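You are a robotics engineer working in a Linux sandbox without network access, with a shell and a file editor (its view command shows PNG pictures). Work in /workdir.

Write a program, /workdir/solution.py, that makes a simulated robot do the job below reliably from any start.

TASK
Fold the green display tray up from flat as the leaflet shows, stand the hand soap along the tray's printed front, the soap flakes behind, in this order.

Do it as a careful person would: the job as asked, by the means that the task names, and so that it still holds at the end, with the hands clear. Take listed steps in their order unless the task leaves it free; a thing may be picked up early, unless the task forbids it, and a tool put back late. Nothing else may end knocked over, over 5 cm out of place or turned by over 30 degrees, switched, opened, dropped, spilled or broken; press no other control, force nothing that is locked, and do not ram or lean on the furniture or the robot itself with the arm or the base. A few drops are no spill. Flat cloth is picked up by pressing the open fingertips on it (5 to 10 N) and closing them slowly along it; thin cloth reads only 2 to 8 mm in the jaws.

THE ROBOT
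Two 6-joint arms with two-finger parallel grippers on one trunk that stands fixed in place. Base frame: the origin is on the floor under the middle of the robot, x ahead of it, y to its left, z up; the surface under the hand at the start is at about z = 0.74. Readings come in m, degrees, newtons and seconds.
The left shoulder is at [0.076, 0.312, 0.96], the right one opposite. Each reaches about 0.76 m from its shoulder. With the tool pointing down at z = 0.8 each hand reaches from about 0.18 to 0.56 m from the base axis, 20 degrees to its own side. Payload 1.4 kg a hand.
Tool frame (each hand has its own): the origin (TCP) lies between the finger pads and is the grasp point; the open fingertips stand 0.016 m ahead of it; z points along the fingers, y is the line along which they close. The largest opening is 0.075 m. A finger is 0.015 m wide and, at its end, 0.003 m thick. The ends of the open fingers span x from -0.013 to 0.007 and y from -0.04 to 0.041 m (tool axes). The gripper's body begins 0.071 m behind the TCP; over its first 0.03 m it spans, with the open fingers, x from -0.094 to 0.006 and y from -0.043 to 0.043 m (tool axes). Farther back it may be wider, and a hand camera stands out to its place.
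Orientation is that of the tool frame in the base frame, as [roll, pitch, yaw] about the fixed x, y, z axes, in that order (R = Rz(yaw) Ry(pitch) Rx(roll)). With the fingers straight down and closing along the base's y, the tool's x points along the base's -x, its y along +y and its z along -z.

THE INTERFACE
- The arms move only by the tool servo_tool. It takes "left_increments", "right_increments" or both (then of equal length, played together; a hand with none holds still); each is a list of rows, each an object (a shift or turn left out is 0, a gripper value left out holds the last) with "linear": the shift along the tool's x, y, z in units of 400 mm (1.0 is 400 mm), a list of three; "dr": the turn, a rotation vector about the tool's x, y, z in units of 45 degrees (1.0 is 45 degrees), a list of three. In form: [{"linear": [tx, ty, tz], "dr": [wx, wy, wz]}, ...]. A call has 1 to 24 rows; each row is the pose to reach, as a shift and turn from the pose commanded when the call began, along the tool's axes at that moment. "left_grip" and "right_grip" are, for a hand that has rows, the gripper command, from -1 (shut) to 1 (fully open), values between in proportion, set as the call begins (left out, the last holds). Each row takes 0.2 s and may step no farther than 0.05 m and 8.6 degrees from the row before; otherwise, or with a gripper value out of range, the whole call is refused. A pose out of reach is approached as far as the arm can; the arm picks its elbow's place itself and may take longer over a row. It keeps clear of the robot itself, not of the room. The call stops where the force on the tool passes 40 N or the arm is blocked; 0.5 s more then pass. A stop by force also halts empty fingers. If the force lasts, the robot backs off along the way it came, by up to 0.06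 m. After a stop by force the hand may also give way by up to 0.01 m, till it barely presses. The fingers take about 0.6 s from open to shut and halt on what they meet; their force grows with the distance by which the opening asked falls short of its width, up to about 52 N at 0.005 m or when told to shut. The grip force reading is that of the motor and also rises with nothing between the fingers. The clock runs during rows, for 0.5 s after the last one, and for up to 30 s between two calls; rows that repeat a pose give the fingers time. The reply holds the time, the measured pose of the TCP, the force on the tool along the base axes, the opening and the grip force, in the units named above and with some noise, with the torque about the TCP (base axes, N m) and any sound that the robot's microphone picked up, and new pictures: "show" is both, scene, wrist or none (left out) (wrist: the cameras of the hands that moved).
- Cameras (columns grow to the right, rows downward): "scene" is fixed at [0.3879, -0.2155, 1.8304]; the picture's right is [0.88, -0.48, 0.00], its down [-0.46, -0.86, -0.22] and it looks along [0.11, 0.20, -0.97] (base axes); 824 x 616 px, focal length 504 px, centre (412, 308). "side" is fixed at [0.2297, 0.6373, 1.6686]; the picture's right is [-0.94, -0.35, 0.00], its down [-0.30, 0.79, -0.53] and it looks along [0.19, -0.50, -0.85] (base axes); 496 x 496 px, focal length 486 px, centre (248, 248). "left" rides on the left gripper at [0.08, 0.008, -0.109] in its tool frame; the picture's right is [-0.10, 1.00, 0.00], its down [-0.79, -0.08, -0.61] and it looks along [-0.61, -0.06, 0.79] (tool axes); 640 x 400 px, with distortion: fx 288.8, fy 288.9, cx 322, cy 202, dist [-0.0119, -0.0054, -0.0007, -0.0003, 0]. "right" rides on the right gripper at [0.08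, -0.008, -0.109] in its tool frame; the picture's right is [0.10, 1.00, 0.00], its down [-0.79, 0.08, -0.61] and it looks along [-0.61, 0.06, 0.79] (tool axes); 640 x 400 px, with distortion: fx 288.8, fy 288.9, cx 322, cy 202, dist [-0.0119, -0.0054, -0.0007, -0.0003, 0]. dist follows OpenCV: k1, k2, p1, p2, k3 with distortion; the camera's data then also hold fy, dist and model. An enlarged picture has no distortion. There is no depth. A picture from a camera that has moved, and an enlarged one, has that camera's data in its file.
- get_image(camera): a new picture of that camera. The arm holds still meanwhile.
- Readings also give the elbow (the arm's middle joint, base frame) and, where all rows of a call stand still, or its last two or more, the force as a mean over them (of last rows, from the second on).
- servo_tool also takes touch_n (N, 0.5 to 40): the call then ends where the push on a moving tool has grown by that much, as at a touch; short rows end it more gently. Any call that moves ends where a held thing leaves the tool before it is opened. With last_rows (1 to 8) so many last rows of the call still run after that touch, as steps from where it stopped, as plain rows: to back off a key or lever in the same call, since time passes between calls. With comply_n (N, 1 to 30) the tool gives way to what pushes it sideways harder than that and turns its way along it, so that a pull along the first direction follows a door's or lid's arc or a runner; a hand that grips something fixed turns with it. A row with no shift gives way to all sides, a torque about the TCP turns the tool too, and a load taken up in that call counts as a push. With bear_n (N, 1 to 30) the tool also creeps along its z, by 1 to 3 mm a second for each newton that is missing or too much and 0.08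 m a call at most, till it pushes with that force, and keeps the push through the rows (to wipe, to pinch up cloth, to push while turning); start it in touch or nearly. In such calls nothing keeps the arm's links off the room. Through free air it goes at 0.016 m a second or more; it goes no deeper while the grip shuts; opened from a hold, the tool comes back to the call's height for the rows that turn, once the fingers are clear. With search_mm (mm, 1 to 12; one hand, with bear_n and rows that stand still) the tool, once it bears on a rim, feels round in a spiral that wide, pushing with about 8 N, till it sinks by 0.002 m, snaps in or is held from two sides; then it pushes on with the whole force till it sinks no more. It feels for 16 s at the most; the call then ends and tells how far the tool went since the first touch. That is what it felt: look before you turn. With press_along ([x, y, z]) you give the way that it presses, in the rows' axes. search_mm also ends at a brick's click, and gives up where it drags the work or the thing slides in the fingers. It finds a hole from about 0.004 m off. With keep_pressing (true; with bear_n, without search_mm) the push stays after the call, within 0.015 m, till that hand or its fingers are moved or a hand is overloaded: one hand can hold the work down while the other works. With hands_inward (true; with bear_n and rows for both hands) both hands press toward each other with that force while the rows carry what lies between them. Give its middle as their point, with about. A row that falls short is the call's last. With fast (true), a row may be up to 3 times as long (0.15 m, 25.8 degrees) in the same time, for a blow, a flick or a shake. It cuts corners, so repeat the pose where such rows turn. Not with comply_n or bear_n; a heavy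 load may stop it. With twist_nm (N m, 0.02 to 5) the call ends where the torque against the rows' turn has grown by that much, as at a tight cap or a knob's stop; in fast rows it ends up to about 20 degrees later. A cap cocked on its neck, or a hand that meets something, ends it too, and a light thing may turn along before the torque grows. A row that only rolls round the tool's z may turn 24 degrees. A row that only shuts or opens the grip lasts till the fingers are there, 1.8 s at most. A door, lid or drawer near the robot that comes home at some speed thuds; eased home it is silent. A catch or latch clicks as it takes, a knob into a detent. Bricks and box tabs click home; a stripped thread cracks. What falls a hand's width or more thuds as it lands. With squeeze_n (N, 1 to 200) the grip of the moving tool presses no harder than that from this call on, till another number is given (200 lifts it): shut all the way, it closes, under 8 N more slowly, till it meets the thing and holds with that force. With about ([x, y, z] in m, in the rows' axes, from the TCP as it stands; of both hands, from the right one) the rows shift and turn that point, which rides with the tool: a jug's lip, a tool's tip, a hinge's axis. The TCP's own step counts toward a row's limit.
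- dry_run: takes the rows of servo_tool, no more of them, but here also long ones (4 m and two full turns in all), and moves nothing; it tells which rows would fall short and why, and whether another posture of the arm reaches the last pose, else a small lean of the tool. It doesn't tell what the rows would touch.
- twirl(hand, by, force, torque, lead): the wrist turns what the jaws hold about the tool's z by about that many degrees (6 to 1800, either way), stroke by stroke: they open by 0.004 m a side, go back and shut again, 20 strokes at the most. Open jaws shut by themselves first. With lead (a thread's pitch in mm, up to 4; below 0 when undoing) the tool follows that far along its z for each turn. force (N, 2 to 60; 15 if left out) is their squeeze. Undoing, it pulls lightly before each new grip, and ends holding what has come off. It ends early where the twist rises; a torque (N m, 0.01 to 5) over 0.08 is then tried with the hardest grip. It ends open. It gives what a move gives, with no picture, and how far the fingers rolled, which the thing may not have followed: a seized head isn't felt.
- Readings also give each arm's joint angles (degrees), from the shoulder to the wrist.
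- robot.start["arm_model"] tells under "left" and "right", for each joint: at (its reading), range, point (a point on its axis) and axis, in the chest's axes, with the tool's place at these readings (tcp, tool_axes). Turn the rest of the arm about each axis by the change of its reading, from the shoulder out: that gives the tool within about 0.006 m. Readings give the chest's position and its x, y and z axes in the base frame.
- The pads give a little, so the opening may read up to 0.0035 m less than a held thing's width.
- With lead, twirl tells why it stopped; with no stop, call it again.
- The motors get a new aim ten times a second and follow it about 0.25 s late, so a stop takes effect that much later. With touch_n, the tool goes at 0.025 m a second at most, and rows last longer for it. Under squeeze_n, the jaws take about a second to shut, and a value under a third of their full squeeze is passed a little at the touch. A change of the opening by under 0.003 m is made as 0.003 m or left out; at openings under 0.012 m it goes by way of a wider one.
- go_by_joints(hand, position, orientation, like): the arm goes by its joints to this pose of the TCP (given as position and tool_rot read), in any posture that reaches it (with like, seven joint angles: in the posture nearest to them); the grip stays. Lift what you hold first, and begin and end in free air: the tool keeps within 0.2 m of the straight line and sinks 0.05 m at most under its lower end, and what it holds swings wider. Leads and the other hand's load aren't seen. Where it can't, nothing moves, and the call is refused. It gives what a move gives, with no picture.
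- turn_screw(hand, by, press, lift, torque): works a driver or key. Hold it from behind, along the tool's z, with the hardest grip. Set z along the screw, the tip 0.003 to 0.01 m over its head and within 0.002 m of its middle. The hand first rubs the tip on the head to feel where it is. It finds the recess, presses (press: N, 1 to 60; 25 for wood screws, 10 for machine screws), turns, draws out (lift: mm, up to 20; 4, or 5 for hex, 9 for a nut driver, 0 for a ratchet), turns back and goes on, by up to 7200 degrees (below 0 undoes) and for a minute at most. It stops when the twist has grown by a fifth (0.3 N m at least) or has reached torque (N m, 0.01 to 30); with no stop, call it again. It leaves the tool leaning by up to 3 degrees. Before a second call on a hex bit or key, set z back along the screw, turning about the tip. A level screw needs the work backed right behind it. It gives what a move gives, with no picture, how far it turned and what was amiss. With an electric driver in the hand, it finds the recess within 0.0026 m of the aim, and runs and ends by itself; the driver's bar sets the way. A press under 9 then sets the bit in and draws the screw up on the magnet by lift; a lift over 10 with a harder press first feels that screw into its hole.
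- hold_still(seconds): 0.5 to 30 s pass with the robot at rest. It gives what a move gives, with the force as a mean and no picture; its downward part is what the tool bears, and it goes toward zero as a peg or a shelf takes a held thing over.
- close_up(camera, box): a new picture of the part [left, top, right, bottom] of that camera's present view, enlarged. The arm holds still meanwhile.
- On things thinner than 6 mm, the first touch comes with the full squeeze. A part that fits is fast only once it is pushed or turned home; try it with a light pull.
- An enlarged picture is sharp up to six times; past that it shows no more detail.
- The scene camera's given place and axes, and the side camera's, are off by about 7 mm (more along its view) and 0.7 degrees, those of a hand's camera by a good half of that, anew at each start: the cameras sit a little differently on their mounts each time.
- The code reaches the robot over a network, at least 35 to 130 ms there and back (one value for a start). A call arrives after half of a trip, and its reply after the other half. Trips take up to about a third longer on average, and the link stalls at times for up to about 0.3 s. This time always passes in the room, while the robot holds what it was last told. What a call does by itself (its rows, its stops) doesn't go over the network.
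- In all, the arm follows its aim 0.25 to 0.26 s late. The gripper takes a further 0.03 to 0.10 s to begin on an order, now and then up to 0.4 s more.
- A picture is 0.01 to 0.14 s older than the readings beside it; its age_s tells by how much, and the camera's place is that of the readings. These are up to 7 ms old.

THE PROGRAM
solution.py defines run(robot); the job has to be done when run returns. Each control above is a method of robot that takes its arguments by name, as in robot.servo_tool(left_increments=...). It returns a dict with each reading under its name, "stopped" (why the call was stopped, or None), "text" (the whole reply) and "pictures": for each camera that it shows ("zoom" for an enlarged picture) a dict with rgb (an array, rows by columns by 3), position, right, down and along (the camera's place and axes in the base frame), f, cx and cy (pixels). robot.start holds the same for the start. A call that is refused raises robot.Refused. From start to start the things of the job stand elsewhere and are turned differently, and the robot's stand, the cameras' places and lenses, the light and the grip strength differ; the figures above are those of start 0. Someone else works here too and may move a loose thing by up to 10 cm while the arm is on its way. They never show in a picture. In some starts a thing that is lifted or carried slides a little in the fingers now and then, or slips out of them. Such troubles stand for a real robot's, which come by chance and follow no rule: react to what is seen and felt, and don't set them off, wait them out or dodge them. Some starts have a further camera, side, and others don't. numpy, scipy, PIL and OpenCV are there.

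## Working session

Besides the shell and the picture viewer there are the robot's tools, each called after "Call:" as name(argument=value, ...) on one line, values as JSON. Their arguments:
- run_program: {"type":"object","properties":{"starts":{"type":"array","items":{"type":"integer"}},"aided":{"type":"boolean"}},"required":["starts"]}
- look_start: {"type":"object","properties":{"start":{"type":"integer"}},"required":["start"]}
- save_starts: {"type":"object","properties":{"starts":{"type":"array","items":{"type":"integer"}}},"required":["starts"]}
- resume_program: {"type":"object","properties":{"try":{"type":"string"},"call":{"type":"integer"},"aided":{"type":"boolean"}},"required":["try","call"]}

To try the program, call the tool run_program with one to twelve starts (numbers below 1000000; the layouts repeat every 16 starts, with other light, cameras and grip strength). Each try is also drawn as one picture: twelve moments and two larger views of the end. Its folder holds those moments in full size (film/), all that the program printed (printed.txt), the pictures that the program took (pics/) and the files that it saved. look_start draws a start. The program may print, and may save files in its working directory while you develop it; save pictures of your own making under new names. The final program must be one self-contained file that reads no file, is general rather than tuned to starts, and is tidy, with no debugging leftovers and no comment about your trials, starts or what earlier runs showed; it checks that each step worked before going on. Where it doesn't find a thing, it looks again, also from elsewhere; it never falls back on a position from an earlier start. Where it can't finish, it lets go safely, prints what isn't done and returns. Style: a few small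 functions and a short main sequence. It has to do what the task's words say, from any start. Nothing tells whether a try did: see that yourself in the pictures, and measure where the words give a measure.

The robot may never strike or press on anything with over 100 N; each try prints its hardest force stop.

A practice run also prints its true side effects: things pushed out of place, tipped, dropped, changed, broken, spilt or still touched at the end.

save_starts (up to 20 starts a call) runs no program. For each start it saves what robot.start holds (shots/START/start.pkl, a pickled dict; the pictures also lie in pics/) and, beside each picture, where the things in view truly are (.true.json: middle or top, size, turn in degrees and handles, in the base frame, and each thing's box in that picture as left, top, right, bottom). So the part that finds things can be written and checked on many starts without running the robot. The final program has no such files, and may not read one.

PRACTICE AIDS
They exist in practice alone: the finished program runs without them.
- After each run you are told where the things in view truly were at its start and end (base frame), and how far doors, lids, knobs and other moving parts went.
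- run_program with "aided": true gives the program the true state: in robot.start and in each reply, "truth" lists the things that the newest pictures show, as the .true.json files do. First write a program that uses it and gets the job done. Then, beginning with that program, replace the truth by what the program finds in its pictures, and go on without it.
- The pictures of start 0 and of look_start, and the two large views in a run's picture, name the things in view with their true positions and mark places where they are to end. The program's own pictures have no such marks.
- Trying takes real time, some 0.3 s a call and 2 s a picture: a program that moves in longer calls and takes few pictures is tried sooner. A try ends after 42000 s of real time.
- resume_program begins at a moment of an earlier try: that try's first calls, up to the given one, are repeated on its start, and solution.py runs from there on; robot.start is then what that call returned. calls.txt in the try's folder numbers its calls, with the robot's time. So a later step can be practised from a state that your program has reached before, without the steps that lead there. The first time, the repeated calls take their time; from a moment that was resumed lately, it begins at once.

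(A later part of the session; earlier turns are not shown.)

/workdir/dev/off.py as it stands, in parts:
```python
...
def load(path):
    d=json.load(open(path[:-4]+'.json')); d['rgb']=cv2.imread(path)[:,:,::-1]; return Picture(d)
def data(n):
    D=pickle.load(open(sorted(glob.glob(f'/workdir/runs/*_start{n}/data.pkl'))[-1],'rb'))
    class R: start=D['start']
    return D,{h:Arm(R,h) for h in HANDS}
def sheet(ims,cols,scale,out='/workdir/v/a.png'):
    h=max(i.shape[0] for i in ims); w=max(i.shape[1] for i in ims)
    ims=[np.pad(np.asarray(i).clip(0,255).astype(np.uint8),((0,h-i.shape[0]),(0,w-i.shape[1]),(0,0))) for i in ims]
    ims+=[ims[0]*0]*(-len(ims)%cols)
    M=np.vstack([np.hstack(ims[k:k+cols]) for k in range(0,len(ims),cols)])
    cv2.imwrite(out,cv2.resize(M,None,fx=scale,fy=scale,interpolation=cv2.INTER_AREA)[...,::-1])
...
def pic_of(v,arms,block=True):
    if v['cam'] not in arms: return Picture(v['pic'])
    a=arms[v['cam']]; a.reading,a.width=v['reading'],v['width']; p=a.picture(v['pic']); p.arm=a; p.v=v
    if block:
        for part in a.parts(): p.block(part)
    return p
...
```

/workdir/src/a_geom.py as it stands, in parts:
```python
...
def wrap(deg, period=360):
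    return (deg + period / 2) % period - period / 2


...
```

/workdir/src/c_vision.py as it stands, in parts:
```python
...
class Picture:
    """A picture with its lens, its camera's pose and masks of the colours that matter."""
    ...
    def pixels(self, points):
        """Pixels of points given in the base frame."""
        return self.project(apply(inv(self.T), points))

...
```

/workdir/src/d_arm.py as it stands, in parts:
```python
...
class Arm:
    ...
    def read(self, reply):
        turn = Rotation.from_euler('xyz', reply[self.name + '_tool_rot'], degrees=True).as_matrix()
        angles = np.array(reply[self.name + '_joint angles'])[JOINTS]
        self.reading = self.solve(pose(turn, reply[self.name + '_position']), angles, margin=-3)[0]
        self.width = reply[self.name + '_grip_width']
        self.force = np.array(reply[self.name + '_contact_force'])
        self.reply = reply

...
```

```bash
cd /workdir && cat dev/dbg.py dev/x16.py dev/x23.py dev/x24.py
```

```text
np.set_printoptions(precision=4, suppress=True, linewidth=200)
def note(*a): print(*a)
def tr(r):
    t=r['truth']; return t['things'] if isinstance(t,dict) else t
def truth(robot): return tr(robot.get_image(camera='scene'))
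def true_place(t):
    x=[x for x in t if x['name']=='green display tray'][0]
    return [*x['centre'][:2],(x['yaw']+180)%180-90]
def angles(t,tag=''):
    s=[]; head=''
    for x in t:
        if 'now' in x:
            n=''.join(w[0] for w in x['name'].split()[3:]).upper()
            if abs(x["now"])>=2: s.append(n+'=%.0f'%x['now'])
        elif x['name']=='green display tray': head=str(x['centre'][:2])+' %s'%(x['yaw'])+(' tilt %s'%x['tilt'] if x['tilt'] else '')
    print(tag,head,' '.join(sorted(s)))
def boot(robot):
    arms={h:Arm(robot,h) for h in HANDS}
    arms['left'].other,arms['right'].other=arms['right'],arms['left']
    for h,a in arms.items():
        a.get_in_step()
        a.swing(a.solve(pose(DOWN,[0.33,0.3*a.side,0.97]),a.q,100)[0])
        a.mount,sh=fit_mount(Picture(robot.get_image(camera=h)['pictures'][h]),a.mount,a.width); print('mount',a.mount[:3,3],sh)
    return arms
def go(a,T,**k):
    q,e=a.solve(T,a.q,200)
    if e>1e-3: print('IK',e)
    return a.swing(q,**k)
import pickle,os
class Counted:
    def __init__(s,robot,n=0): s.__dict__.update(r=robot,n=n,start=robot.start,Refused=robot.Refused)
    def __getattr__(s,name):
        f=getattr(s.r,name)
        def call(**k):
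            s.n+=1; return f(**k)
        return call
def checkpoint(robot,tag,arms,tray):
    st=dict(n=robot.n,arms={h:{k:v for k,v in a.__dict__.items() if k not in('robot','reply','other')} for h,a in arms.items()},tray=tray.__dict__)
    pickle.dump(st,open(tag+'.pkl','wb')); print('CHECKPOINT',tag,robot.n)
def restore(robot,path):
    st=pickle.load(open('/workdir/runs/'+path+'.pkl','rb')); robot=Counted(robot,st['n']); arms={}
    for h,d in st['arms'].items():
        a=arms[h]=Arm.__new__(Arm); a.__dict__.update(d); a.robot=robot
    arms['left'].other,arms['right'].other=arms['right'],arms['left']
    tray=Tray.__new__(Tray); tray.__dict__.update(st['tray'])
    return robot,arms,tray
def flapname(n,front):
    """front: the sign of the front wall in my frame; seen from the front, left is +y when front=-1"""
    w=n.split()[3:]; s={'front':front,'back':-front}; e={'left':-front,'right':front}
    if w[0] in s: return ('wall',s[w[0]])
    if w[-1]=='ear': return ('ear',s[w[1]],e[w[0]])
    return ({'outer':'outer','wall':'top','inner':'inner'}[w[1]],e[w[0]])
def cheat(robot,tray,tag='',cams=('scene',)):
    t=[x for c in cams for x in tr(robot.get_image(camera=c))]
    t=list({x['name']:x for x in t}.values())
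    for x in t:
        if x['name']=='green display tray':
            y=x['yaw']+90; front=-1 if abs(wrap(y-tray.place[2]))<90 else 1
            tray.place=np.array([*x['centre'][:2],tray.place[2]+wrap(y-tray.place[2],180)]); tray.front=front
    for x in t:
        if 'now' in x: tray.angles[flapname(x['name'],tray.front)]=x['now']
    angles(t,tag)
def calibrate(robot,arms,tray):
    for h,a in arms.items():
        c=a.side
        for R,p in ((DOWN,(0,0.08*c,0.2)),(np.c_[c*Y,c*X,-Z],(0.05,0.05*c,0.12)),(np.c_[c*Y,c*X,-Z],(-0.05,0.1*c,0.1)),(DOWN,(0.03,0.12*c,0.1))):
            go(a,tray.T@pose(R,p)); tray.look(a,moved=0.0001)
        a.glide(raised(a.target,0.1)); home(a)
def home(a): trav(a,pose(DOWN,[0.30,0.33*a.side,0.97]))
def trav(a,T,height=0.19,**k):
    q,e=a.solve(T,a.q,200)
    if e>1e-3: print('IK',e,q.round(0))
    return a.travel(q,height,**k)
def shower(robot,a,H,way,tray):
    def show(tag):
        T=inv(H)@a.T; p=apply(T,[0,way*a.width/2,0.016]); q=apply(T,[0,-way*a.width/2,0.016])
        cheat(robot,tray,'  %s out %.0f,%.0f in %.0f,%.0f phi %.1f pitch %.1f w %.1f g %.1f F%s'%(tag,p[0]*1000,p[2]*1000,q[0]*1000,q[2]*1000,np.degrees(np.arcsin(T[0,2])),np.degrees(np.arcsin(T[1,2])),a.width*1000,a.reply[a.name+'_gripper_force'],a.force.round(0)))
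    return show
def true_boxes(robot):
    return [Box('soap' if 'hand' in x['name'] else 'flakes',[*x['centre'][:2],x['yaw']]) for x in truth(robot) if x['name'].endswith('box')]
def shift(a,box,goal):
    for g in grasps(box):
        for flip in (0,180):
            G=[goal[0],goal[1],goal[2]+flip]
            if all(a.solve(T@g@pose(p=-d*Z),a.q,80,margin=3)[1]<1e-3 for T in (box.T,on_table(*G)) for d in (0,0.045)): return move_box(a,box,g,G)
    print('no grasp')
def shower2(robot,a,tray,cams=('scene',)):
    def show(tag):
        T=inv(tray.T)@a.T; p=[apply(T,[0,s*a.width/2,0.016])*1000 for s in (1,-1)]
        snd=[l for l in a.reply['text'].split('\n') if 'sound' in l.lower() or 'click' in l.lower() or 'hear' in l.lower()]
        cheat(robot,tray,'  %s %s %s w %.1f F%s %s'%(tag,p[0].round(0),p[1].round(0),a.width*1000,a.force.round(0),snd or ''),cams)
    return show
def run(robot):
    robot,arms,tray=restore(robot,'040_start9/clear')
    L,R=arms['left'],arms['right']
    a=R; c=a.side
    for k,s in enumerate((-1,1)):
        way=c*s; top=50
        def hinge(T): return T@pose(np.c_[s*X,s*Y,Z],(s*HALF_WIDTH,0.06*c,CARD))
        H=hinge(tray.T); th=tray.angles['wall',s]; l=th-90
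        if k==0: trav(a,astride(H,way,0.02,0.12,-15))
        grip_wall(a,H,way,th,l)
        H=hinge(on_table(0.372,0,-28))
        at=lambda lean: astride(H,way,-0.034*sind(lean),0.034*cosd(lean),lean)
        a.glide(at(l),push=-2*Z)
        a.glide(*map(at,np.linspace(l,top,9)),push=-9*Z,pace=(0.01,7),hold=1)
        robot.hold_still(seconds=15)
        a.glide(*map(at,np.linspace(top,-3,9)),push=-3*Z)
        if k==1: H=hinge(on_table(0.38,0,0)); a.glide(at(-3),push=-2*Z)
        let_go(a); cheat(robot,tray,'rest',('scene','side',a.name))
    checkpoint(robot,'upright',arms,tray)
    for a,b,e in ((L,R,1),(R,L,-1)):
        if e>0: b.glide(raised(b.target,0.04))
        hold_floor(b,tray,e,0.045 if e>0 else 0.045,height=0.12 if e>0 else 0.19)
        for s in (-1,1): fold_ear(a,tray,s,e)
        cheat(robot,tray,'ears',('scene','side',a.name))
        if e>0: home(a); unpin(b,0.07); home(b)
    home(a); unpin(b,0.02); cheat(robot,tray,'',('scene','side')); checkpoint(robot,'ears',arms,tray)
    hold_floor(b,tray,e,0.01,height=0)
    H=tray.T@pose(np.c_[e*Y,-e*X,Z],(-0.003,e*TOP_HINGE,CARD)); show=shower2(robot,a,tray,('scene','side',a.name))
    trav(a,astride(H,e,0.02,0.06),grip=OPEN)
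    for top in (27,27): stroke(a,H,e,FLAP_END-TOP_HINGE,top,lambda t: t=='sq' or show(t)); show('rest')
    checkpoint(robot,'stroked',arms,tray)
    fold_end(a,tray,e,show)
    home(a); unpin(b,0.07); home(b)
    cheat(robot,tray,'',('scene','side')); checkpoint(robot,'end',arms,tray)
def run(robot):
    robot,arms,tray=restore(robot,'051_start9/stroked')
    a,b,e=arms['right'],arms['left'],-1
    sa=shower2(robot,a,tray,('scene','side',a.name)); sb=shower2(robot,b,tray,('scene','side',b.name))
    def hinge(v): return tray.T@pose(np.c_[e*Y,-e*X,Z],(v,e*HALF_LENGTH,0))
    G=hinge(-0.02)
    def at(x,z,lean,push=(0,0),v=0.028): H=hinge(v); return astride(H,e,x/1000,z/1000,-lean),H[:3,:3]@(push[0],0,push[1])
    def bt(x,z,w,push=(0,0),lean=0): return astride(G,e,x/1000,z/1000,lean,w/2000,35),G[:3,:3]@(push[0],0,push[1])
    a.travel(a.solve(at(128,30,44,v=0)[0],a.q,80)[0],0.05,grip=0,squeeze_n=200); a.settle(within=0.002)
    a.glide(at(125,4,44,v=0),at(103,4,44,v=0),pace=(0.008,6))
    a.glide(at(96,25,44,v=0),at(76,52,46,v=0.01),at(41,71,54,v=0.02),at(3,76,65,(-2,0)),pace=(0.01,6))
    a.glide(at(-8,68,72,(-5,-2)),at(-13,62,72,(-5,-6)),at(-13,58,72,(-4,-16)),pace=(0.005,6),hold=2); sa('pressed')
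    checkpoint(robot,'pressed',arms,tray)
    b.glide((b.target,0),(raised(b.target,0.07),0),bt(-25,95,45,lean=10),bt(10,80,45),pace=(0.015,6),grip=0.045); b.settle(within=0.002); sb('above')
    b.glide(bt(10,40,45,(0,-2)),bt(8,22,45,(0,-3)),pace=(0.008,6)); sb('down')
    a.glide(push=H0(hinge(0),(-3,-10)))
    b.glide(bt(4,14,28,(0,-2)),grip=0.028,pace=(0.004,6),hold=2); sb('28')
    b.glide(bt(2,12,18,(0,-2)),grip=0.018,pace=(0.004,6),hold=2); sb('18')
    a.glide(push=H0(hinge(0),(-3,-16)))
    for w in (15,12,0):
        b.glide(bt(1.5,12,max(w,9),(0,-1)),grip=w/1000,hold=3); sb('%d'%w)
    a.glide(at(-13,62,72),at(0,90,60)); sa('free')
    b.glide(bt(10,14,30),grip=0.03,hold=2); b.glide(bt(10,80,30)); sb('free')
    home(a); home(b); cheat(robot,tray,'',('scene','side')); checkpoint(robot,'locked',arms,tray)
def H0(H,p): return H[:3,:3]@(p[0],0,p[1])
def viewing(point,facing,tilt,distance):
    f=np.array([cosd(facing),sind(facing),0]); R=rot(np.cross(Z,f),tilt-18)@np.c_[f,np.cross(f,Z),-Z]
    return pose(R,point+distance*(sind(tilt)*f+cosd(tilt)*Z)-R@(0.08,0,-0.109))
def run(robot):
    arms={h:Arm(robot,h) for h in HANDS}; arms['left'].other,arms['right'].other=arms['right'],arms['left']
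    D=dict(start={k:v for k,v in robot.start.items() if k!='truth'},views=[])
    def shot(tag,cam,**k):
        r=robot.get_image(camera=cam); a=arms.get(cam)
        D['views'].append(dict(tag=tag,cam=cam,pic=r['pictures'][cam],truth=tr(r),reading=a and a.reading,width=a and a.width,heading=a and a.heading,**k)); return r
    def aside(a): a.travel(np.array([-75,20,82,78,90,0.]),0.21)
    for a in arms.values(): a.get_in_step(); aside(a); print(a.T[:3,3]); shot('aside',a.name)
    t=tr(shot('scene','scene'))
    if 'side' in robot.start['pictures']: shot('scene','side')
    tray=Tray(true_place(t)); c=tray.T[:3,3]
    boxes=[Box('soap' if 'hand' in x['name'] else 'flakes',[*x['centre'][:2],x['yaw']]) for x in t if x['name'].endswith('box')]
    for a in arms.values():
        s=a.side
        for facing,tilt,d,dy in ((100,45,0.4,0),(140,40,0.4,0.03),(170,22,0.34,0.08),(100,22,0.33,0.08),(60,35,0.38,0.05)):
            T=viewing(c+s*dy*Y,facing*s,tilt,d); q,m=a.solve(T,a.solve(pose(DOWN,[0.33,0.25*s,0.95]),a.q,100)[0],100,margin=3,lever=0.05)
            T=a.chain(q)[0]; print(a.name,facing,q.round(0),round(m,3),T[:3,3])
            if T[2,3]<0.92 or T[0,3]>0.52: continue
            a.travel(q,0.19); shot('tray',a.name)
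        for b in boxes:
            if (b.place[1]>0)!=(s>0): continue
            for g in grasps(b):
                T=b.T@g; q,m=a.solve(raised(T,0.085 if b.kind=='flakes' else 0.12),a.solve(pose(DOWN,[0.33,0.25*s,0.95]),a.q,100)[0],80,margin=3)
                if m<1e-3 and apply(a.chain(q)[0],-0.185*Z)[0]>0.2:
                    a.travel(q); shot('over',a.name,box=b.place)
                    a.glide(raised(T,0.05)); shot('near',a.name,box=b.place); break
        aside(a)
    pickle.dump(D,open('data.pkl','wb'))
```

```bash
cd /workdir && cat dev/off.py dev/an10.py dev/x8.py dev/x9.py dev/mont.py; ls runs | tail -30; ls shots; cat shots/1/*scene.true.json 2>/dev/null | head -80; ls shots/1
```

```text
import pickle,json,sys,time,glob,os
for f in sorted(glob.glob('/workdir/src/*.py')): exec(open(f).read())
exec(open('/workdir/dev/dbg.py').read())
class Fake:
    def __init__(s,n): s.start=pickle.load(open(f'/workdir/shots/{n}/start.pkl','rb'))
def offarms(n=9):
    r=Fake(n); arms={h:Arm(r,h) for h in HANDS}
    for a in arms.values(): a.reading=a.aim=a.solve(pose(DOWN,[0.33,0.3*a.side,0.97]),a.q,100)[0]
    return arms
def load(path):
    d=json.load(open(path[:-4]+'.json')); d['rgb']=cv2.imread(path)[:,:,::-1]; return Picture(d)
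def data(n):
    D=pickle.load(open(sorted(glob.glob(f'/workdir/runs/*_start{n}/data.pkl'))[-1],'rb'))
    class R: start=D['start']
    return D,{h:Arm(R,h) for h in HANDS}
def sheet(ims,cols,scale,out='/workdir/v/a.png'):
    h=max(i.shape[0] for i in ims); w=max(i.shape[1] for i in ims)
    ims=[np.pad(np.asarray(i).clip(0,255).astype(np.uint8),((0,h-i.shape[0]),(0,w-i.shape[1]),(0,0))) for i in ims]
    ims+=[ims[0]*0]*(-len(ims)%cols)
    M=np.vstack([np.hstack(ims[k:k+cols]) for k in range(0,len(ims),cols)])
    cv2.imwrite(out,cv2.resize(M,None,fx=scale,fy=scale,interpolation=cv2.INTER_AREA)[...,::-1])
STARTS=(1,3,5,6,7,10,12,13)
def pic_of(v,arms,block=True):
    if v['cam'] not in arms: return Picture(v['pic'])
    a=arms[v['cam']]; a.reading,a.width=v['reading'],v['width']; p=a.picture(v['pic']); p.arm=a; p.v=v
    if block:
        for part in a.parts(): p.block(part)
    return p
def draw(p,v,things,reach=3):
    im=np.array(v['pic']['rgb']).copy(); im[p.blocked>0]//=2
    for t in things:
        pts,n=t.outline(p)
        if not len(n): continue
        px=p.pixels(pts()); f,iv=find_steps(p,t.kind,px,n,reach)
        for q,e in zip(px[iv],f[iv]): cv2.circle(im,(int(round(q[0])),int(round(q[1]))),1,(255,255,0) if abs(e)<1.5 else (255,0,0),-1)
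    return im
exec(open('/workdir/dev/off.py').read())
ims=[]
for n in STARTS:
    t0=time.time(); D,arms=data(n); V=D['views']; sv=[v for v in V if v['cam']=='scene'][0]; tp=np.array(true_place(sv['truth']))
    scene=Picture(sv['pic']); best=[]
    for yaw in (-60,0,60):
        t=Tray((0.4,0,yaw)); best.append((search(t,[scene],Unknowns((t.place,(0.05,0.05,25)))),t))
    tray=max(best,key=lambda b:b[0])[1]; s0=tray.place.copy()
    sh=fit([(scene,tray)],Unknowns((tray.place,(0.01,0.01,3))),(6,3))
    print(n,'search',((s0-tp)*(1000,1000,1)).round(0),'fit',((tray.place-tp)*(1000,1000,1)).round(1),sh.round(2),'t %.1f'%(time.time()-t0))
    P=[]
    for h,a in arms.items():
        raw=[pic_of(v,arms,False) for v in V if v['cam']==h and v['tag']=='tray']
        sh=fit([(p,Fingers(a)) for p in raw],Unknowns((a.mount_error,np.repeat([0.004,0.4],3))),(30,20,10,5,3))
        ps=[pic_of(v,arms) for v in V if v['cam']==h and v['tag']=='tray']
        u=Unknowns((a.offset,(0.4,0.5,0.6,2,2,2))); search(tray,ps,u); s2=fit([(p,tray) for p in ps],u)
        print('  ',h,'mount',(a.mount_error*np.repeat([1000,1],3)).round(1),sh.round(2),'off',a.offset.round(1),s2.round(2)); P+=ps
    u=Unknowns((tray.place,(0.02,0.02,2)),*[(a.offset,(0.5,0.5,0.5,2,2,2)) for a in arms.values()],*[(p.nudge,np.repeat([0.001,0.2],3)) for p in P])
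    sh=fit([(p,tray) for p in P],u,(8,4,3))
    print('   joint',((tray.place-tp)*(1000,1000,1)).round(1),sh.round(2),[a.offset.round(1) for a in arms.values()],'t %.1f'%(time.time()-t0))
    print('   nudge rms',(np.sqrt(np.mean([p.nudge**2 for p in P],0))*np.repeat([1000,1],3)).round(2))
    if n==6: ims=[draw(p,p.v,[tray]) for p in P[:3]]+[draw(p,p.v,[Fingers(p.arm)]) for p in raw[:3]]
    pickle.dump({h:(a.offset,a.mount_error) for h,a in arms.items()},open(f'/tmp/cal{n}.pkl','wb'))
sheet(ims,3,0.8)
def run(robot):
    robot,arms,tray=restore(robot,'038_start9/drag')
    a=arms['right']; c=a.side
    for s in (-1,1):
        way=c*s; name=('wall',s)
        def hinge(T=None,u=0.06): return (tray.T if T is None else T)@pose(np.c_[s*X,s*Y,Z],(s*HALF_WIDTH,u*c,CARD))
        for k in range(8):
            th=tray.angles[name]
            if th>62: break
            H=hinge(); show=shower(robot,a,H,way,tray)
            top=most_lean(a,lambda l: astride(H,way,-0.016,0,l,-0.03),45)
            out=most_lean(a,lambda l: astride(H,way,0.065,0.03,l,0.025),-20)
            print('top',top,'out',out)
            if th-out<40:
                trav(a,astride(H,way,0.02,0.06),0.09 if k==0 else 0,grip=OPEN); stroke(a,H,way,WALL,min(top,16+2*th))
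            else:
                out=max(out,min(0,th-55)); grip_wall(a,H,way,th,out,show)
                r=apply(inv(H)@a.T,TIP*Z)[2]/cosd(out)
                H=hinge(on_table(0.37,0.0,-28)); show=shower(robot,a,H,way,tray)
                roll_wall(a,H,way,r,out,50,show); let_go(a)
            cheat(robot,tray,'',('scene',a.name))
    home(a); cheat(robot,tray,'',('scene','side')); checkpoint(robot,'walls',arms,tray)
def run(robot):
    robot,arms,tray=restore(robot,'039_start9/walls')
    B=true_boxes(robot); near=lambda x,y: min(B,key=lambda b:np.hypot(b.place[0]-x,b.place[1]-y))
    L,R=arms['left'],arms['right']
    shift(L,near(0.3,0.45),(0.27,0.58,20)); shift(L,near(0.436,0.37),(0.40,0.56,20)); home(L)
    shift(R,near(0.42,-0.27),(0.30,-0.55,-30)); shift(R,near(0.526,-0.17),(0.44,-0.47,-30))
    a=R; s=1; way=-1; H=tray.T@pose(np.c_[s*X,s*Y,Z],(s*HALF_WIDTH,-0.06,CARD))
    trav(a,astride(H,way,0.02,0.09,-15))
    grip_wall(a,H,way,74,-15)
    H=on_table(0.38,0,0)@pose(np.c_[s*X,s*Y,Z],(s*HALF_WIDTH,-0.06,CARD))
    a.glide(astride(H,way,0.004,0.028,-8),push=-2*Z); let_go(a)
    home(a); cheat(robot,tray,'',('scene','side')); checkpoint(robot,'clear',arms,tray)
    print([(b.kind,b.place) for b in true_boxes(robot)])
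import sys,cv2,numpy as np
def mont(files,out,cols=2,scale=1.0,labels=None):
    ims=[cv2.imread(f) if isinstance(f,str) else f for f in files]
    ims=[cv2.resize(i,None,fx=scale,fy=scale,interpolation=cv2.INTER_AREA if scale<1 else cv2.INTER_CUBIC) for i in ims]
    h=max(i.shape[0] for i in ims); w=max(i.shape[1] for i in ims)
    rows=(len(ims)+cols-1)//cols
    M=np.zeros((rows*h,cols*w,3),np.uint8)
    for k,i in enumerate(ims):
        r,c=divmod(k,cols); M[r*h:r*h+i.shape[0],c*w:c*w+i.shape[1]]=i
        t=labels[k] if labels else (files[k].split('/')[-1] if isinstance(files[k],str) else str(k))
        cv2.putText(M,t,(c*w+4,r*h+16),0,0.5,(0,0,255),2)
    cv2.imwrite(out,M)
if __name__=='__main__':
    mont(sys.argv[4:],sys.argv[1],int(sys.argv[2]),float(sys.argv[3]))
038_start9
039_start9
040_start9
041_start9
042_start9
043_start9
044_start9
045_start9
046_start9
047_start9
048_start9
049_start9
050_start9
051_start9
052_start9
053_start9
054_start9
055_start9
056_start9
057_start9
058_start9
059_start9
060_start1
060_start10
060_start12
060_start13
060_start3
060_start5
060_start6
060_start7
0
1
10
11
12
13
14
15
2
3
4
5
6
7
8
9
pics
start.pkl
```

```bash
cd /workdir && ls shots/1/pics; cat shots/1/pics/000_scene.true.json | head -c 3500; echo; python3 dev/mont.py v/a.png 4 0.5 $(for n in 0 1 2 3 4 5 6 7 8 9 10 11 12 13 14 15; do echo shots/$n/pics/000_scene.png; done)
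```

```text
000_left.json
000_left.png
000_left.true.json
000_right.json
000_right.png
000_right.true.json
000_scene.json
000_scene.png
000_scene.true.json
000_side.json
000_side.png
000_side.true.json
{"time_s": 0.0, "things": [{"name": "green display tray", "centre": [0.293, 0.048, 0.741], "size": [0.216, 0.123, 0.003], "yaw": -138.0, "tilt": 0, "foot_top_z": [0.74, 0.743], "box": [348, 330, 495, 464]}, {"name": "hand soap box", "centre": [0.245, 0.416, 0.78], "size": [0.062, 0.052, 0.08], "yaw": -104.0, "tilt": 0, "foot_top_z": [0.74, 0.82], "box": [201, 422, 217, 430]}, {"name": "hand soap box", "centre": [0.329, 0.279, 0.78], "size": [0.062, 0.052, 0.08], "yaw": -4.0, "tilt": 0, "foot_top_z": [0.74, 0.82], "box": [256, 357, 297, 407]}, {"name": "hand soap box", "centre": [0.534, 0.371, 0.78], "size": [0.062, 0.052, 0.08], "yaw": 176.0, "tilt": 0, "foot_top_z": [0.74, 0.82], "box": [198, 245, 236, 296]}, {"name": "soap flakes box", "centre": [0.224, -0.219, 0.802], "size": [0.094, 0.056, 0.125], "yaw": -6.0, "tilt": 0, "foot_top_z": [0.74, 0.865], "box": [569, 377, 623, 452]}, {"name": "soap flakes box", "centre": [0.421, -0.243, 0.802], "size": [0.094, 0.056, 0.125], "yaw": -35.0, "tilt": 0, "foot_top_z": [0.74, 0.865], "box": [573, 253, 626, 311]}, {"name": "green display tray left front ear", "centre": [0.332, 0.201, 0.741], "handles": [[0.352, 0.213, 0.741]], "moves": "turns", "axis": [0.67, -0.74, 0.0], "pivot": [0.311, 0.184, 0.741], "now": 0.0, "shut_open": [90.0, 0.0], "box": [311, 363, 348, 404]}, {"name": "green display tray right back ear", "centre": [0.254, -0.105, 0.741], "handles": [[0.235, -0.117, 0.741]], "moves": "turns", "axis": [-0.67, 0.74, 0.0], "pivot": [0.275, -0.088, 0.741], "now": 0.0, "shut_open": [90.0, 0.0], "box": [495, 395, 534, 434]},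 {"name": "green display tray right outer wall", "centre": [0.193, -0.043, 0.741], "moves": "turns", "axis": [-0.67, 0.74, 0.0], "pivot": [0.213, -0.025, 0.741], "now": 0.0, "shut_open": [90.0, 0.0], "box": [451, 415, 520, 463]}, {"name": "green display tray back wall", "centre": [0.353, -0.017, 0.741], "moves": "turns", "axis": [-0.74, -0.67, 0.0], "pivot": [0.335, 0.002, 0.741], "now": 0.0, "shut_open": [90.0, 0.0], "box": [400, 310, 509, 413]}, {"name": "green display tray left outer wall", "centre": [0.393, 0.139, 0.741], "moves": "turns", "axis": [0.67, -0.74, 0.0], "pivot": [0.373, 0.121, 0.741], "now": 0.0, "shut_open": [90.0, 0.0], "box": [325, 309, 399, 381]}, {"name": "green display tray left wall top", "centre": [0.415, 0.159, 0.741], "moves": "turns", "axis": [0.67, -0.74, 0.0], "pivot": [0.412, 0.157, 0.741], "now": 0.0, "shut_open": [90.0, 0.0], "box": [324, 309, 375, 359]}, {"name": "green display tray right wall top", "centre": [0.171, -0.063, 0.741], "moves": "turns", "axis": [-0.67, 0.74, 0.0], "pivot": [0.174, -0.061, 0.741], "now": 0.0, "shut_open": [90.0, 0.0], "box": [500, 438, 521, 458]}, {"name": "green display tray left inner wall", "centre": [0.437, 0.179, 0.741], "handles": [[0.45, 0.191, 0.741]], "moves": "turns", "axis": [0.67, -0.74, 0.0], "pivot": [0.417, 0.161, 0.741], "now": 0.0, "shut_open": [90.0, 0.0], "box": [304, 291, 372, 356]}, {"name": "green display tray right inner wall", "centre": [0.15, -0.083, 0.741], "handles": [[0.136, -0.095, 0.741]], "moves": "turns", "axis": [-0.67, 0.74, 0.0], "pivot": [0.169, -0.065, 0.741], "now": 0.0, "shut_open": [90.0, 0.0], "box": [506, 440, 536, 458]}, {"name": "green display tray front wall", "centre": [0.234, 0.113, 0.741], "moves": "turns", "axis": [0.74, 0.67, 0.0], "pivot": [0.252, 0.093, 0.741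], "now": 0.0, "shut_open": [90.0, 0.0], "box": [328, 383, 438, 468]}]}
```

View /workdir/v/a.png

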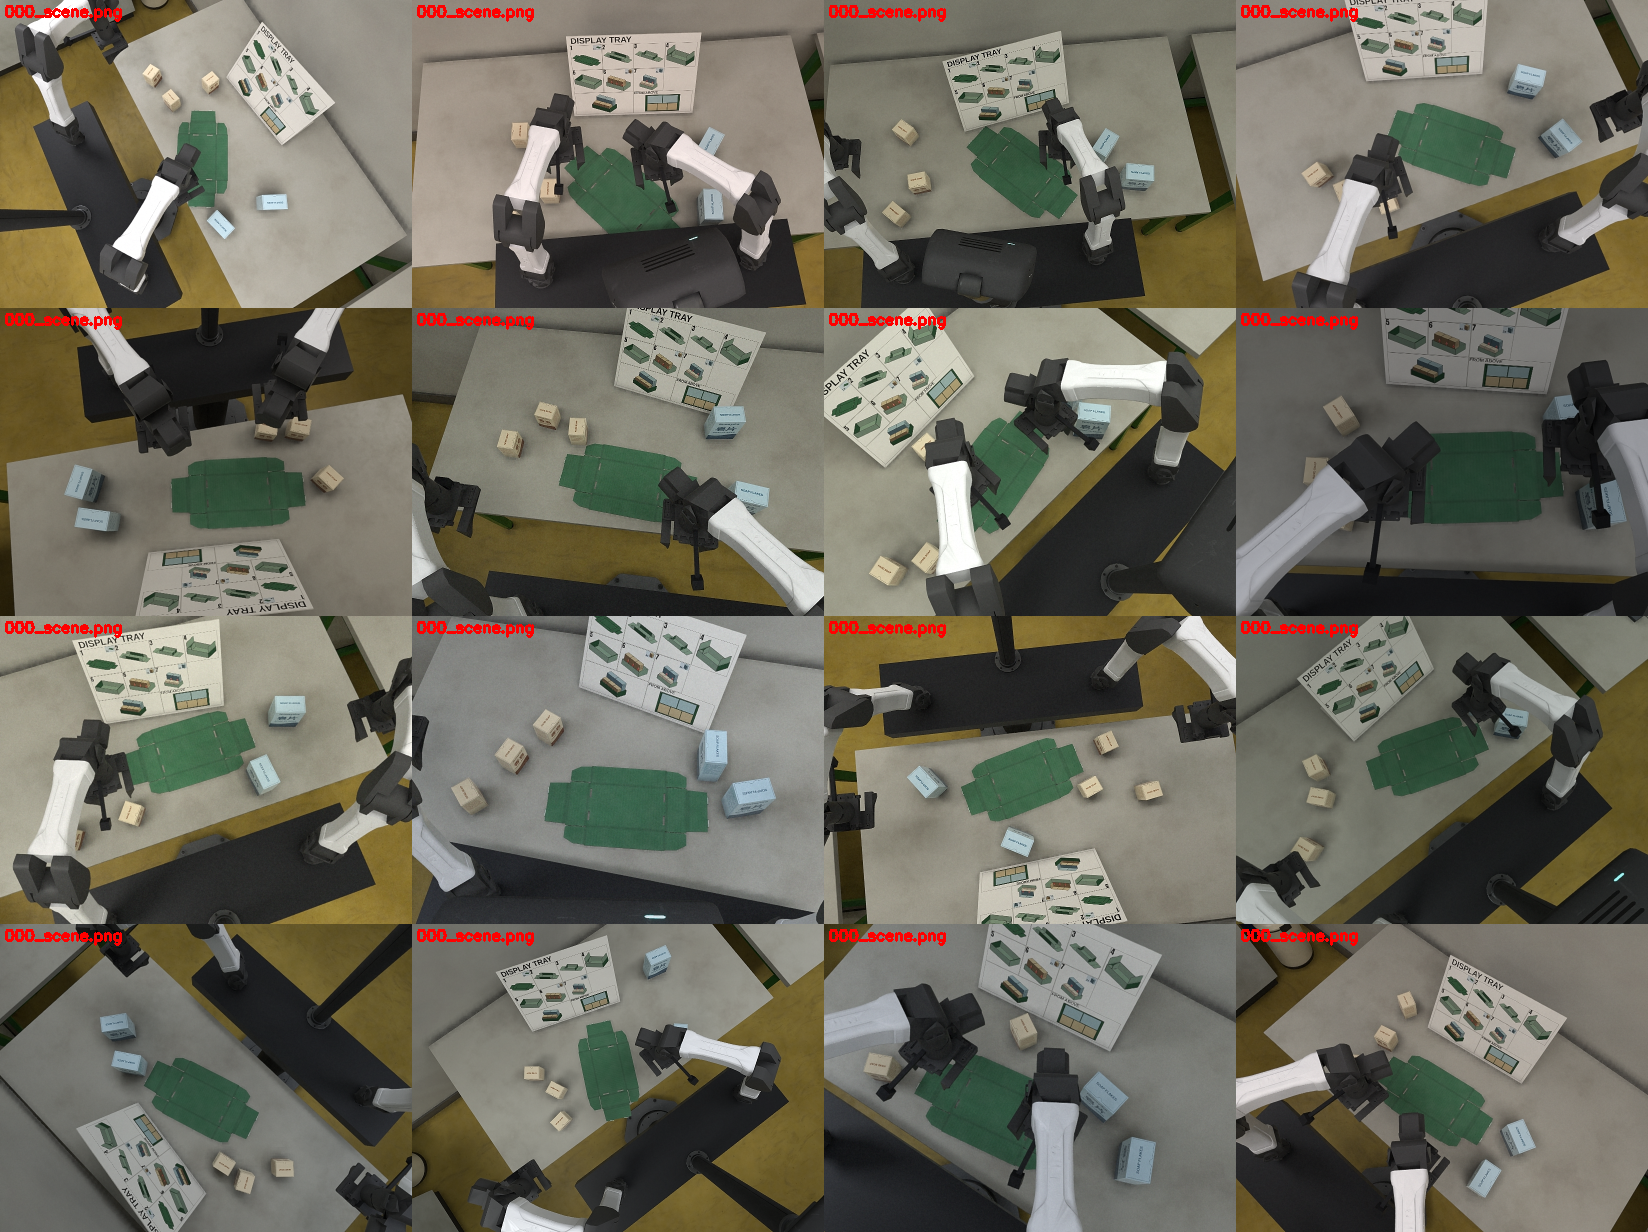

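```bash
cd /workdir && cat dev/top.py; cat > dev/lay.py <<'E'
exec(open('/workdir/dev/off.py').read())
def layout(n):
    T={}
    th=[]
    for f in glob.glob(f'/workdir/shots/{n}/pics/*.true.json'):
        for x in json.load(open(f))['things']:
            if 'now' in x: continue
            T[(x['name'],tuple(x['centre']))]=x
    return list(T.values())
if __name__=='__main__':
    for n in range(16):
        L=layout(n)
        print(n,' '.join('%s(%.2f,%.2f,%d)'%(x['name'].split()[-2][0] if x['name'].endswith('box') else x['name'][:5],*x['centre'][:2],wrap(x['yaw']+(90 if 'tray' in x['name'] else 0),180)) for x in sorted(L,key=lambda x:x['name'])))
E
python3 dev/lay.py
```

```text
import pickle,json,cv2,numpy as np
ims=[]
for s in range(16):
    st=pickle.load(open(f'shots/{s}/start.pkl','rb'))
    cam=st['pictures']['scene']
    xs=np.arange(0.85,0.0,-0.0025); ys=np.arange(0.62,-0.62,-0.0025)
    P=np.stack(np.broadcast_arrays(xs[:,None],ys[None,:],0.74),-1)
    d=P-cam['position']; z=d@cam['along']
    u=cam['cx']+cam['f']*(d@cam['right'])/z; v=cam['cy']+cam['f']*(d@cam['down'])/z
    im=cv2.remap(cam['rgb'][:,:,::-1],u.astype('f4'),v.astype('f4'),cv2.INTER_LINEAR)
    px=lambda p:(int((0.62-p[1])/0.0025),int((0.85-p[0])/0.0025))
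    seen=set()
    for c in ('scene','side','left','right'):
        try: t=json.load(open(f'shots/{s}/pics/000_{c}.true.json'))['things']
        except Exception: continue
        for x in t:
            if 'size' in x and tuple(x['centre']) not in seen:
                seen.add(tuple(x['centre']))
                a=np.radians(x['yaw']); R=np.array([[np.cos(a),-np.sin(a)],[np.sin(a),np.cos(a)]])
                q=np.array([[1,1],[1,-1],[-1,-1],[-1,1]])*np.array(x['size'][:2])/2@R.T+x['centre'][:2]
                cv2.polylines(im,[np.array([px(p) for p in q])],True,(0,0,255),1)
                if s<2 or 'tray' in x['name']: print(s,x['name'],x['centre'],x['size'],x['yaw'])
    for y in(.3,-.3): cv2.circle(im,px((.06,y)),int(.5/.0025),(255,0,0),1)
    q=np.array([[1,1],[1,-1],[-1,-1],[-1,1]])*[.114,.222]+[.38,0]
    cv2.polylines(im,[np.array([px(p) for p in q])],True,(0,255,255),1)
    cv2.putText(im,str(s),(5,25),0,0.9,(255,0,255),2)
    ims.append(im)
cv2.imwrite('v/top16.png',np.vstack([np.hstack(ims[i:i+4]) for i in range(0,16,4)]))
0 green(0.48,0.01,-30) s(0.68,0.29,11) s(0.48,0.30,-78) s(0.46,0.45,28) f(0.41,-0.28,-74) f(0.63,-0.31,-27)
1 green(0.29,0.05,-48) s(0.24,0.42,76) s(0.33,0.28,-4) s(0.53,0.37,-4) f(0.22,-0.22,-6) f(0.42,-0.24,-35)
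2 green(0.40,-0.09,-44) s(0.37,0.27,-84) s(0.57,0.32,49) s(0.27,0.35,47) f(0.31,-0.49,79) f(0.43,-0.39,-40)
3 green(0.45,-0.14,-38) s(0.33,0.13,2) s(0.49,0.32,-72) s(0.41,0.24,5) f(0.55,-0.44,55) f(0.33,-0.47,17)
4 green(0.47,0.00,-7) s(0.30,0.24,67) s(0.48,0.29,35) s(0.28,0.13,69) f(0.36,-0.47,-25) f(0.48,-0.44,72)
5 green(0.48,0.10,-5) s(0.56,0.49,-2) s(0.67,0.39,81) s(0.62,0.28,4) f(0.45,-0.26,82) f(0.70,-0.20,-83)
6 green(0.42,0.01,12) s(0.40,0.41,17) s(0.35,0.31,-81) s(0.60,0.11,-87) f(0.31,-0.31,38) f(0.44,-0.34,2)
7 green(0.41,-0.09,3) s(0.29,0.23,80) s(0.39,0.28,0) s(0.54,0.24,36) f(0.33,-0.37,8) f(0.55,-0.31,-80)
8 green(0.49,-0.07,-1) s(0.33,0.37,-32) s(0.49,0.28,-84) s(0.34,0.17,-36) f(0.32,-0.26,5) f(0.49,-0.41,71)
9 green(0.36,0.04,7) s(0.30,0.45,45) s(0.44,0.37,-19) s(0.54,0.29,-22) f(0.42,-0.27,-70) f(0.53,-0.17,6)
10 green(0.35,0.00,15) s(0.45,0.44,-80) s(0.26,0.31,17) s(0.41,0.23,-67) f(0.56,-0.04,62) f(0.33,-0.32,36)
11 green(0.45,-0.10,-18) s(0.42,0.41,22) s(0.54,0.29,42) s(0.64,0.24,-10) f(0.34,-0.39,41) f(0.49,-0.37,-52)
12 green(0.45,-0.10,17) s(0.42,0.28,-45) s(0.55,0.21,27) s(0.56,0.12,-78) f(0.48,-0.51,-36) f(0.54,-0.37,-57)
13 green(0.46,0.06,66) s(0.63,0.33,54) s(0.40,0.35,-80) s(0.52,0.29,26) f(0.39,-0.25,-40) f(0.71,-0.39,78)
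14 green(0.36,0.01,7) s(0.28,0.32,-69) s(0.41,0.31,-35) s(0.57,0.06,57) f(0.42,-0.35,19) f(0.51,-0.21,78)
15 green(0.51,0.07,7) s(0.41,0.36,-51) s(0.72,0.38,63) s(0.56,0.34,-78) f(0.40,-0.23,6) f(0.57,-0.24,60)
```

```bash
cd /workdir && cat > dev/top2.py <<'E'
exec(open('/workdir/dev/lay.py').read().split("if __name__")[0])
ims=[]; r=0.004
for s in range(16):
    st=pickle.load(open(f'shots/{s}/start.pkl','rb'))
    xs=np.arange(0.9,0.0,-r); ys=np.arange(0.85,-0.85,-r)
    P=np.stack(np.broadcast_arrays(xs[:,None],ys[None,:],0.74),-1)
    im=np.zeros(P.shape,np.uint8)
    for c in ('left','right','side','scene'):
        if c not in st['pictures']: continue
        p=Picture(st['pictures'][c]); px=p.pixels(P).astype('f4')
        w=cv2.remap(np.asarray(st['pictures'][c]['rgb']),px[...,0],px[...,1],cv2.INTER_LINEAR)
        ok=(w.max(2)>55)|(im.max(2)==0)
        im[ok]=w[ok]
    px=lambda p:(int((0.85-p[1])/r),int((0.9-p[0])/r))
    for x in layout(s):
        a=np.radians(x['yaw']); R=np.array([[np.cos(a),-np.sin(a)],[np.sin(a),np.cos(a)]])
        q=np.array([[1,1],[1,-1],[-1,-1],[-1,1]])*np.array(x['size'][:2])/2@R.T+x['centre'][:2]
        cv2.polylines(im,[np.array([px(p) for p in q])],True,(255,0,0),1)
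    for y in(.3,-.3): cv2.circle(im,px((.06,y)),int(.5/r),(0,0,255),1)
    q=np.array([[1,1],[1,-1],[-1,-1],[-1,1]])*[.114,.222]+[.38,0]
    cv2.polylines(im,[np.array([px(p) for p in q])],True,(255,255,0),1)
    cv2.putText(im,str(s),(5,25),0,0.9,(255,0,255),2)
    ims.append(im)
sheet(ims,4,1.0)
E
python3 dev/top2.py
```

```text
(no output)
```

View /workdir/v/a.png

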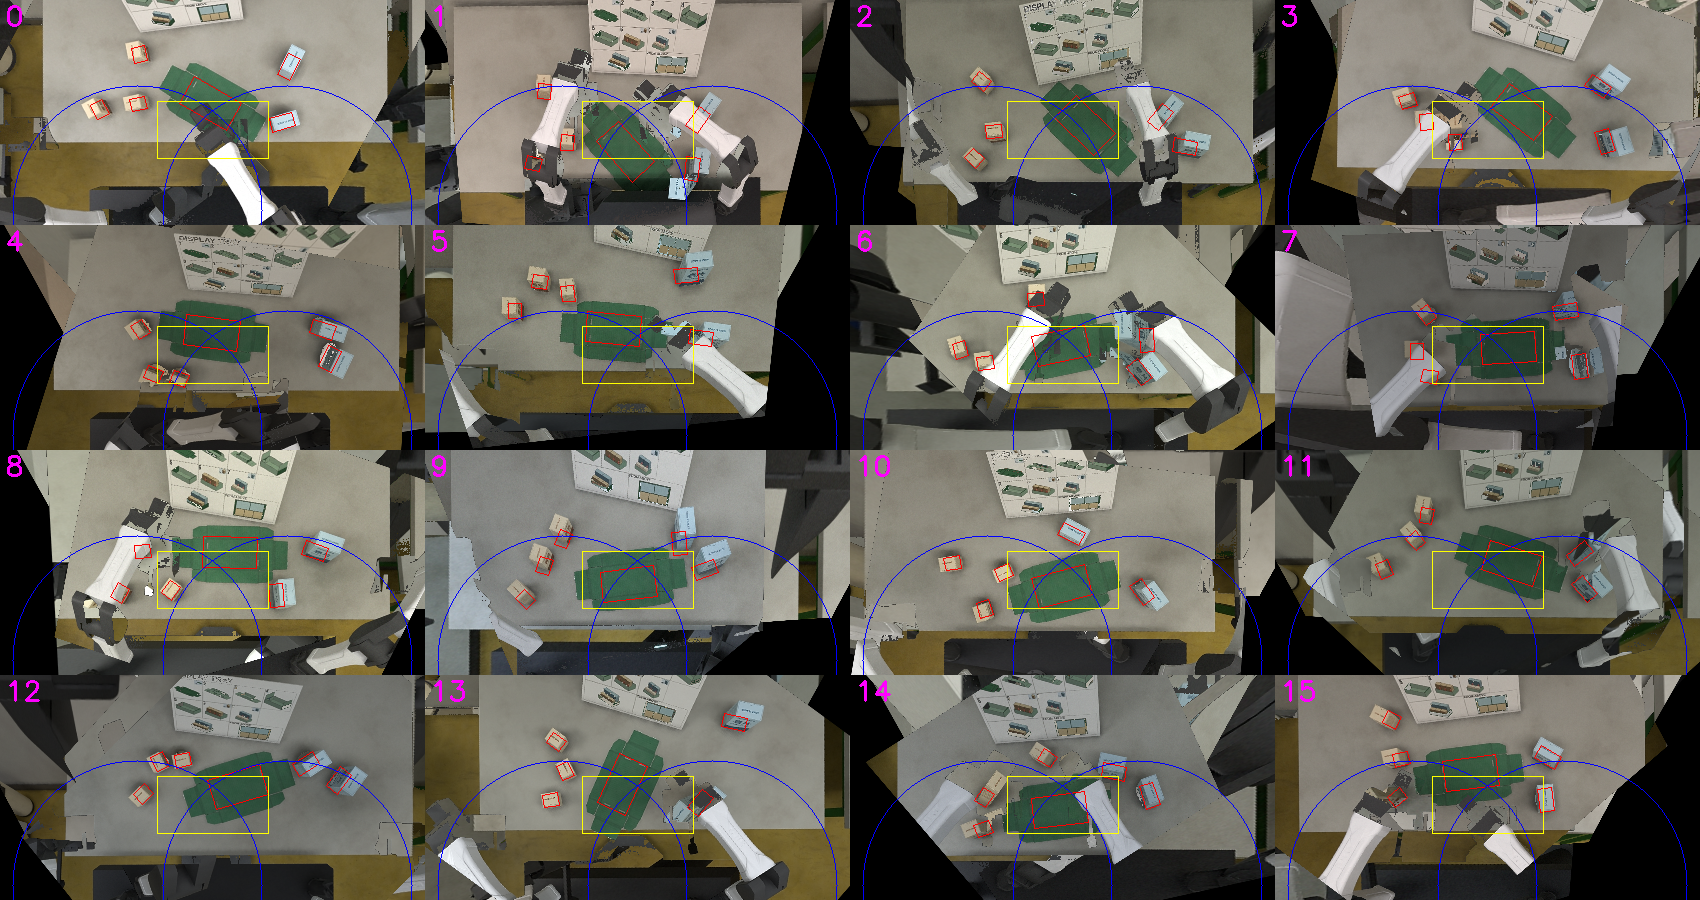

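```bash
cd /workdir && cat > dev/an11.py <<'E'
exec(open('/workdir/dev/off.py').read())
ims=[]
def over(p,v):
    im=np.array(v['pic']['rgb']).astype(float)
    for k,c in (('soap',(255,0,0)),('flakes',(0,0,255))): im[p.masks[k]]=0.5*im[p.masks[k]]+0.5*np.array(c)
    return cv2.resize(im,(640,int(640*im.shape[0]/im.shape[1])))[:480]
for n in (1,6,7,13):
    D,arms=data(n); V=D['views']
    vs=[[v for v in V if v['cam']=='scene'][0],[v for v in V if v['cam']=='left' and v['tag']=='over'][0],[v for v in V if v['cam']=='right' and v['tag']=='near'][0]]
    ims+=[over(pic_of(v,arms,False),v) for v in vs]
sheet(ims,3,0.8)
E
python3 dev/an11.py
```

```text
(no output)
```

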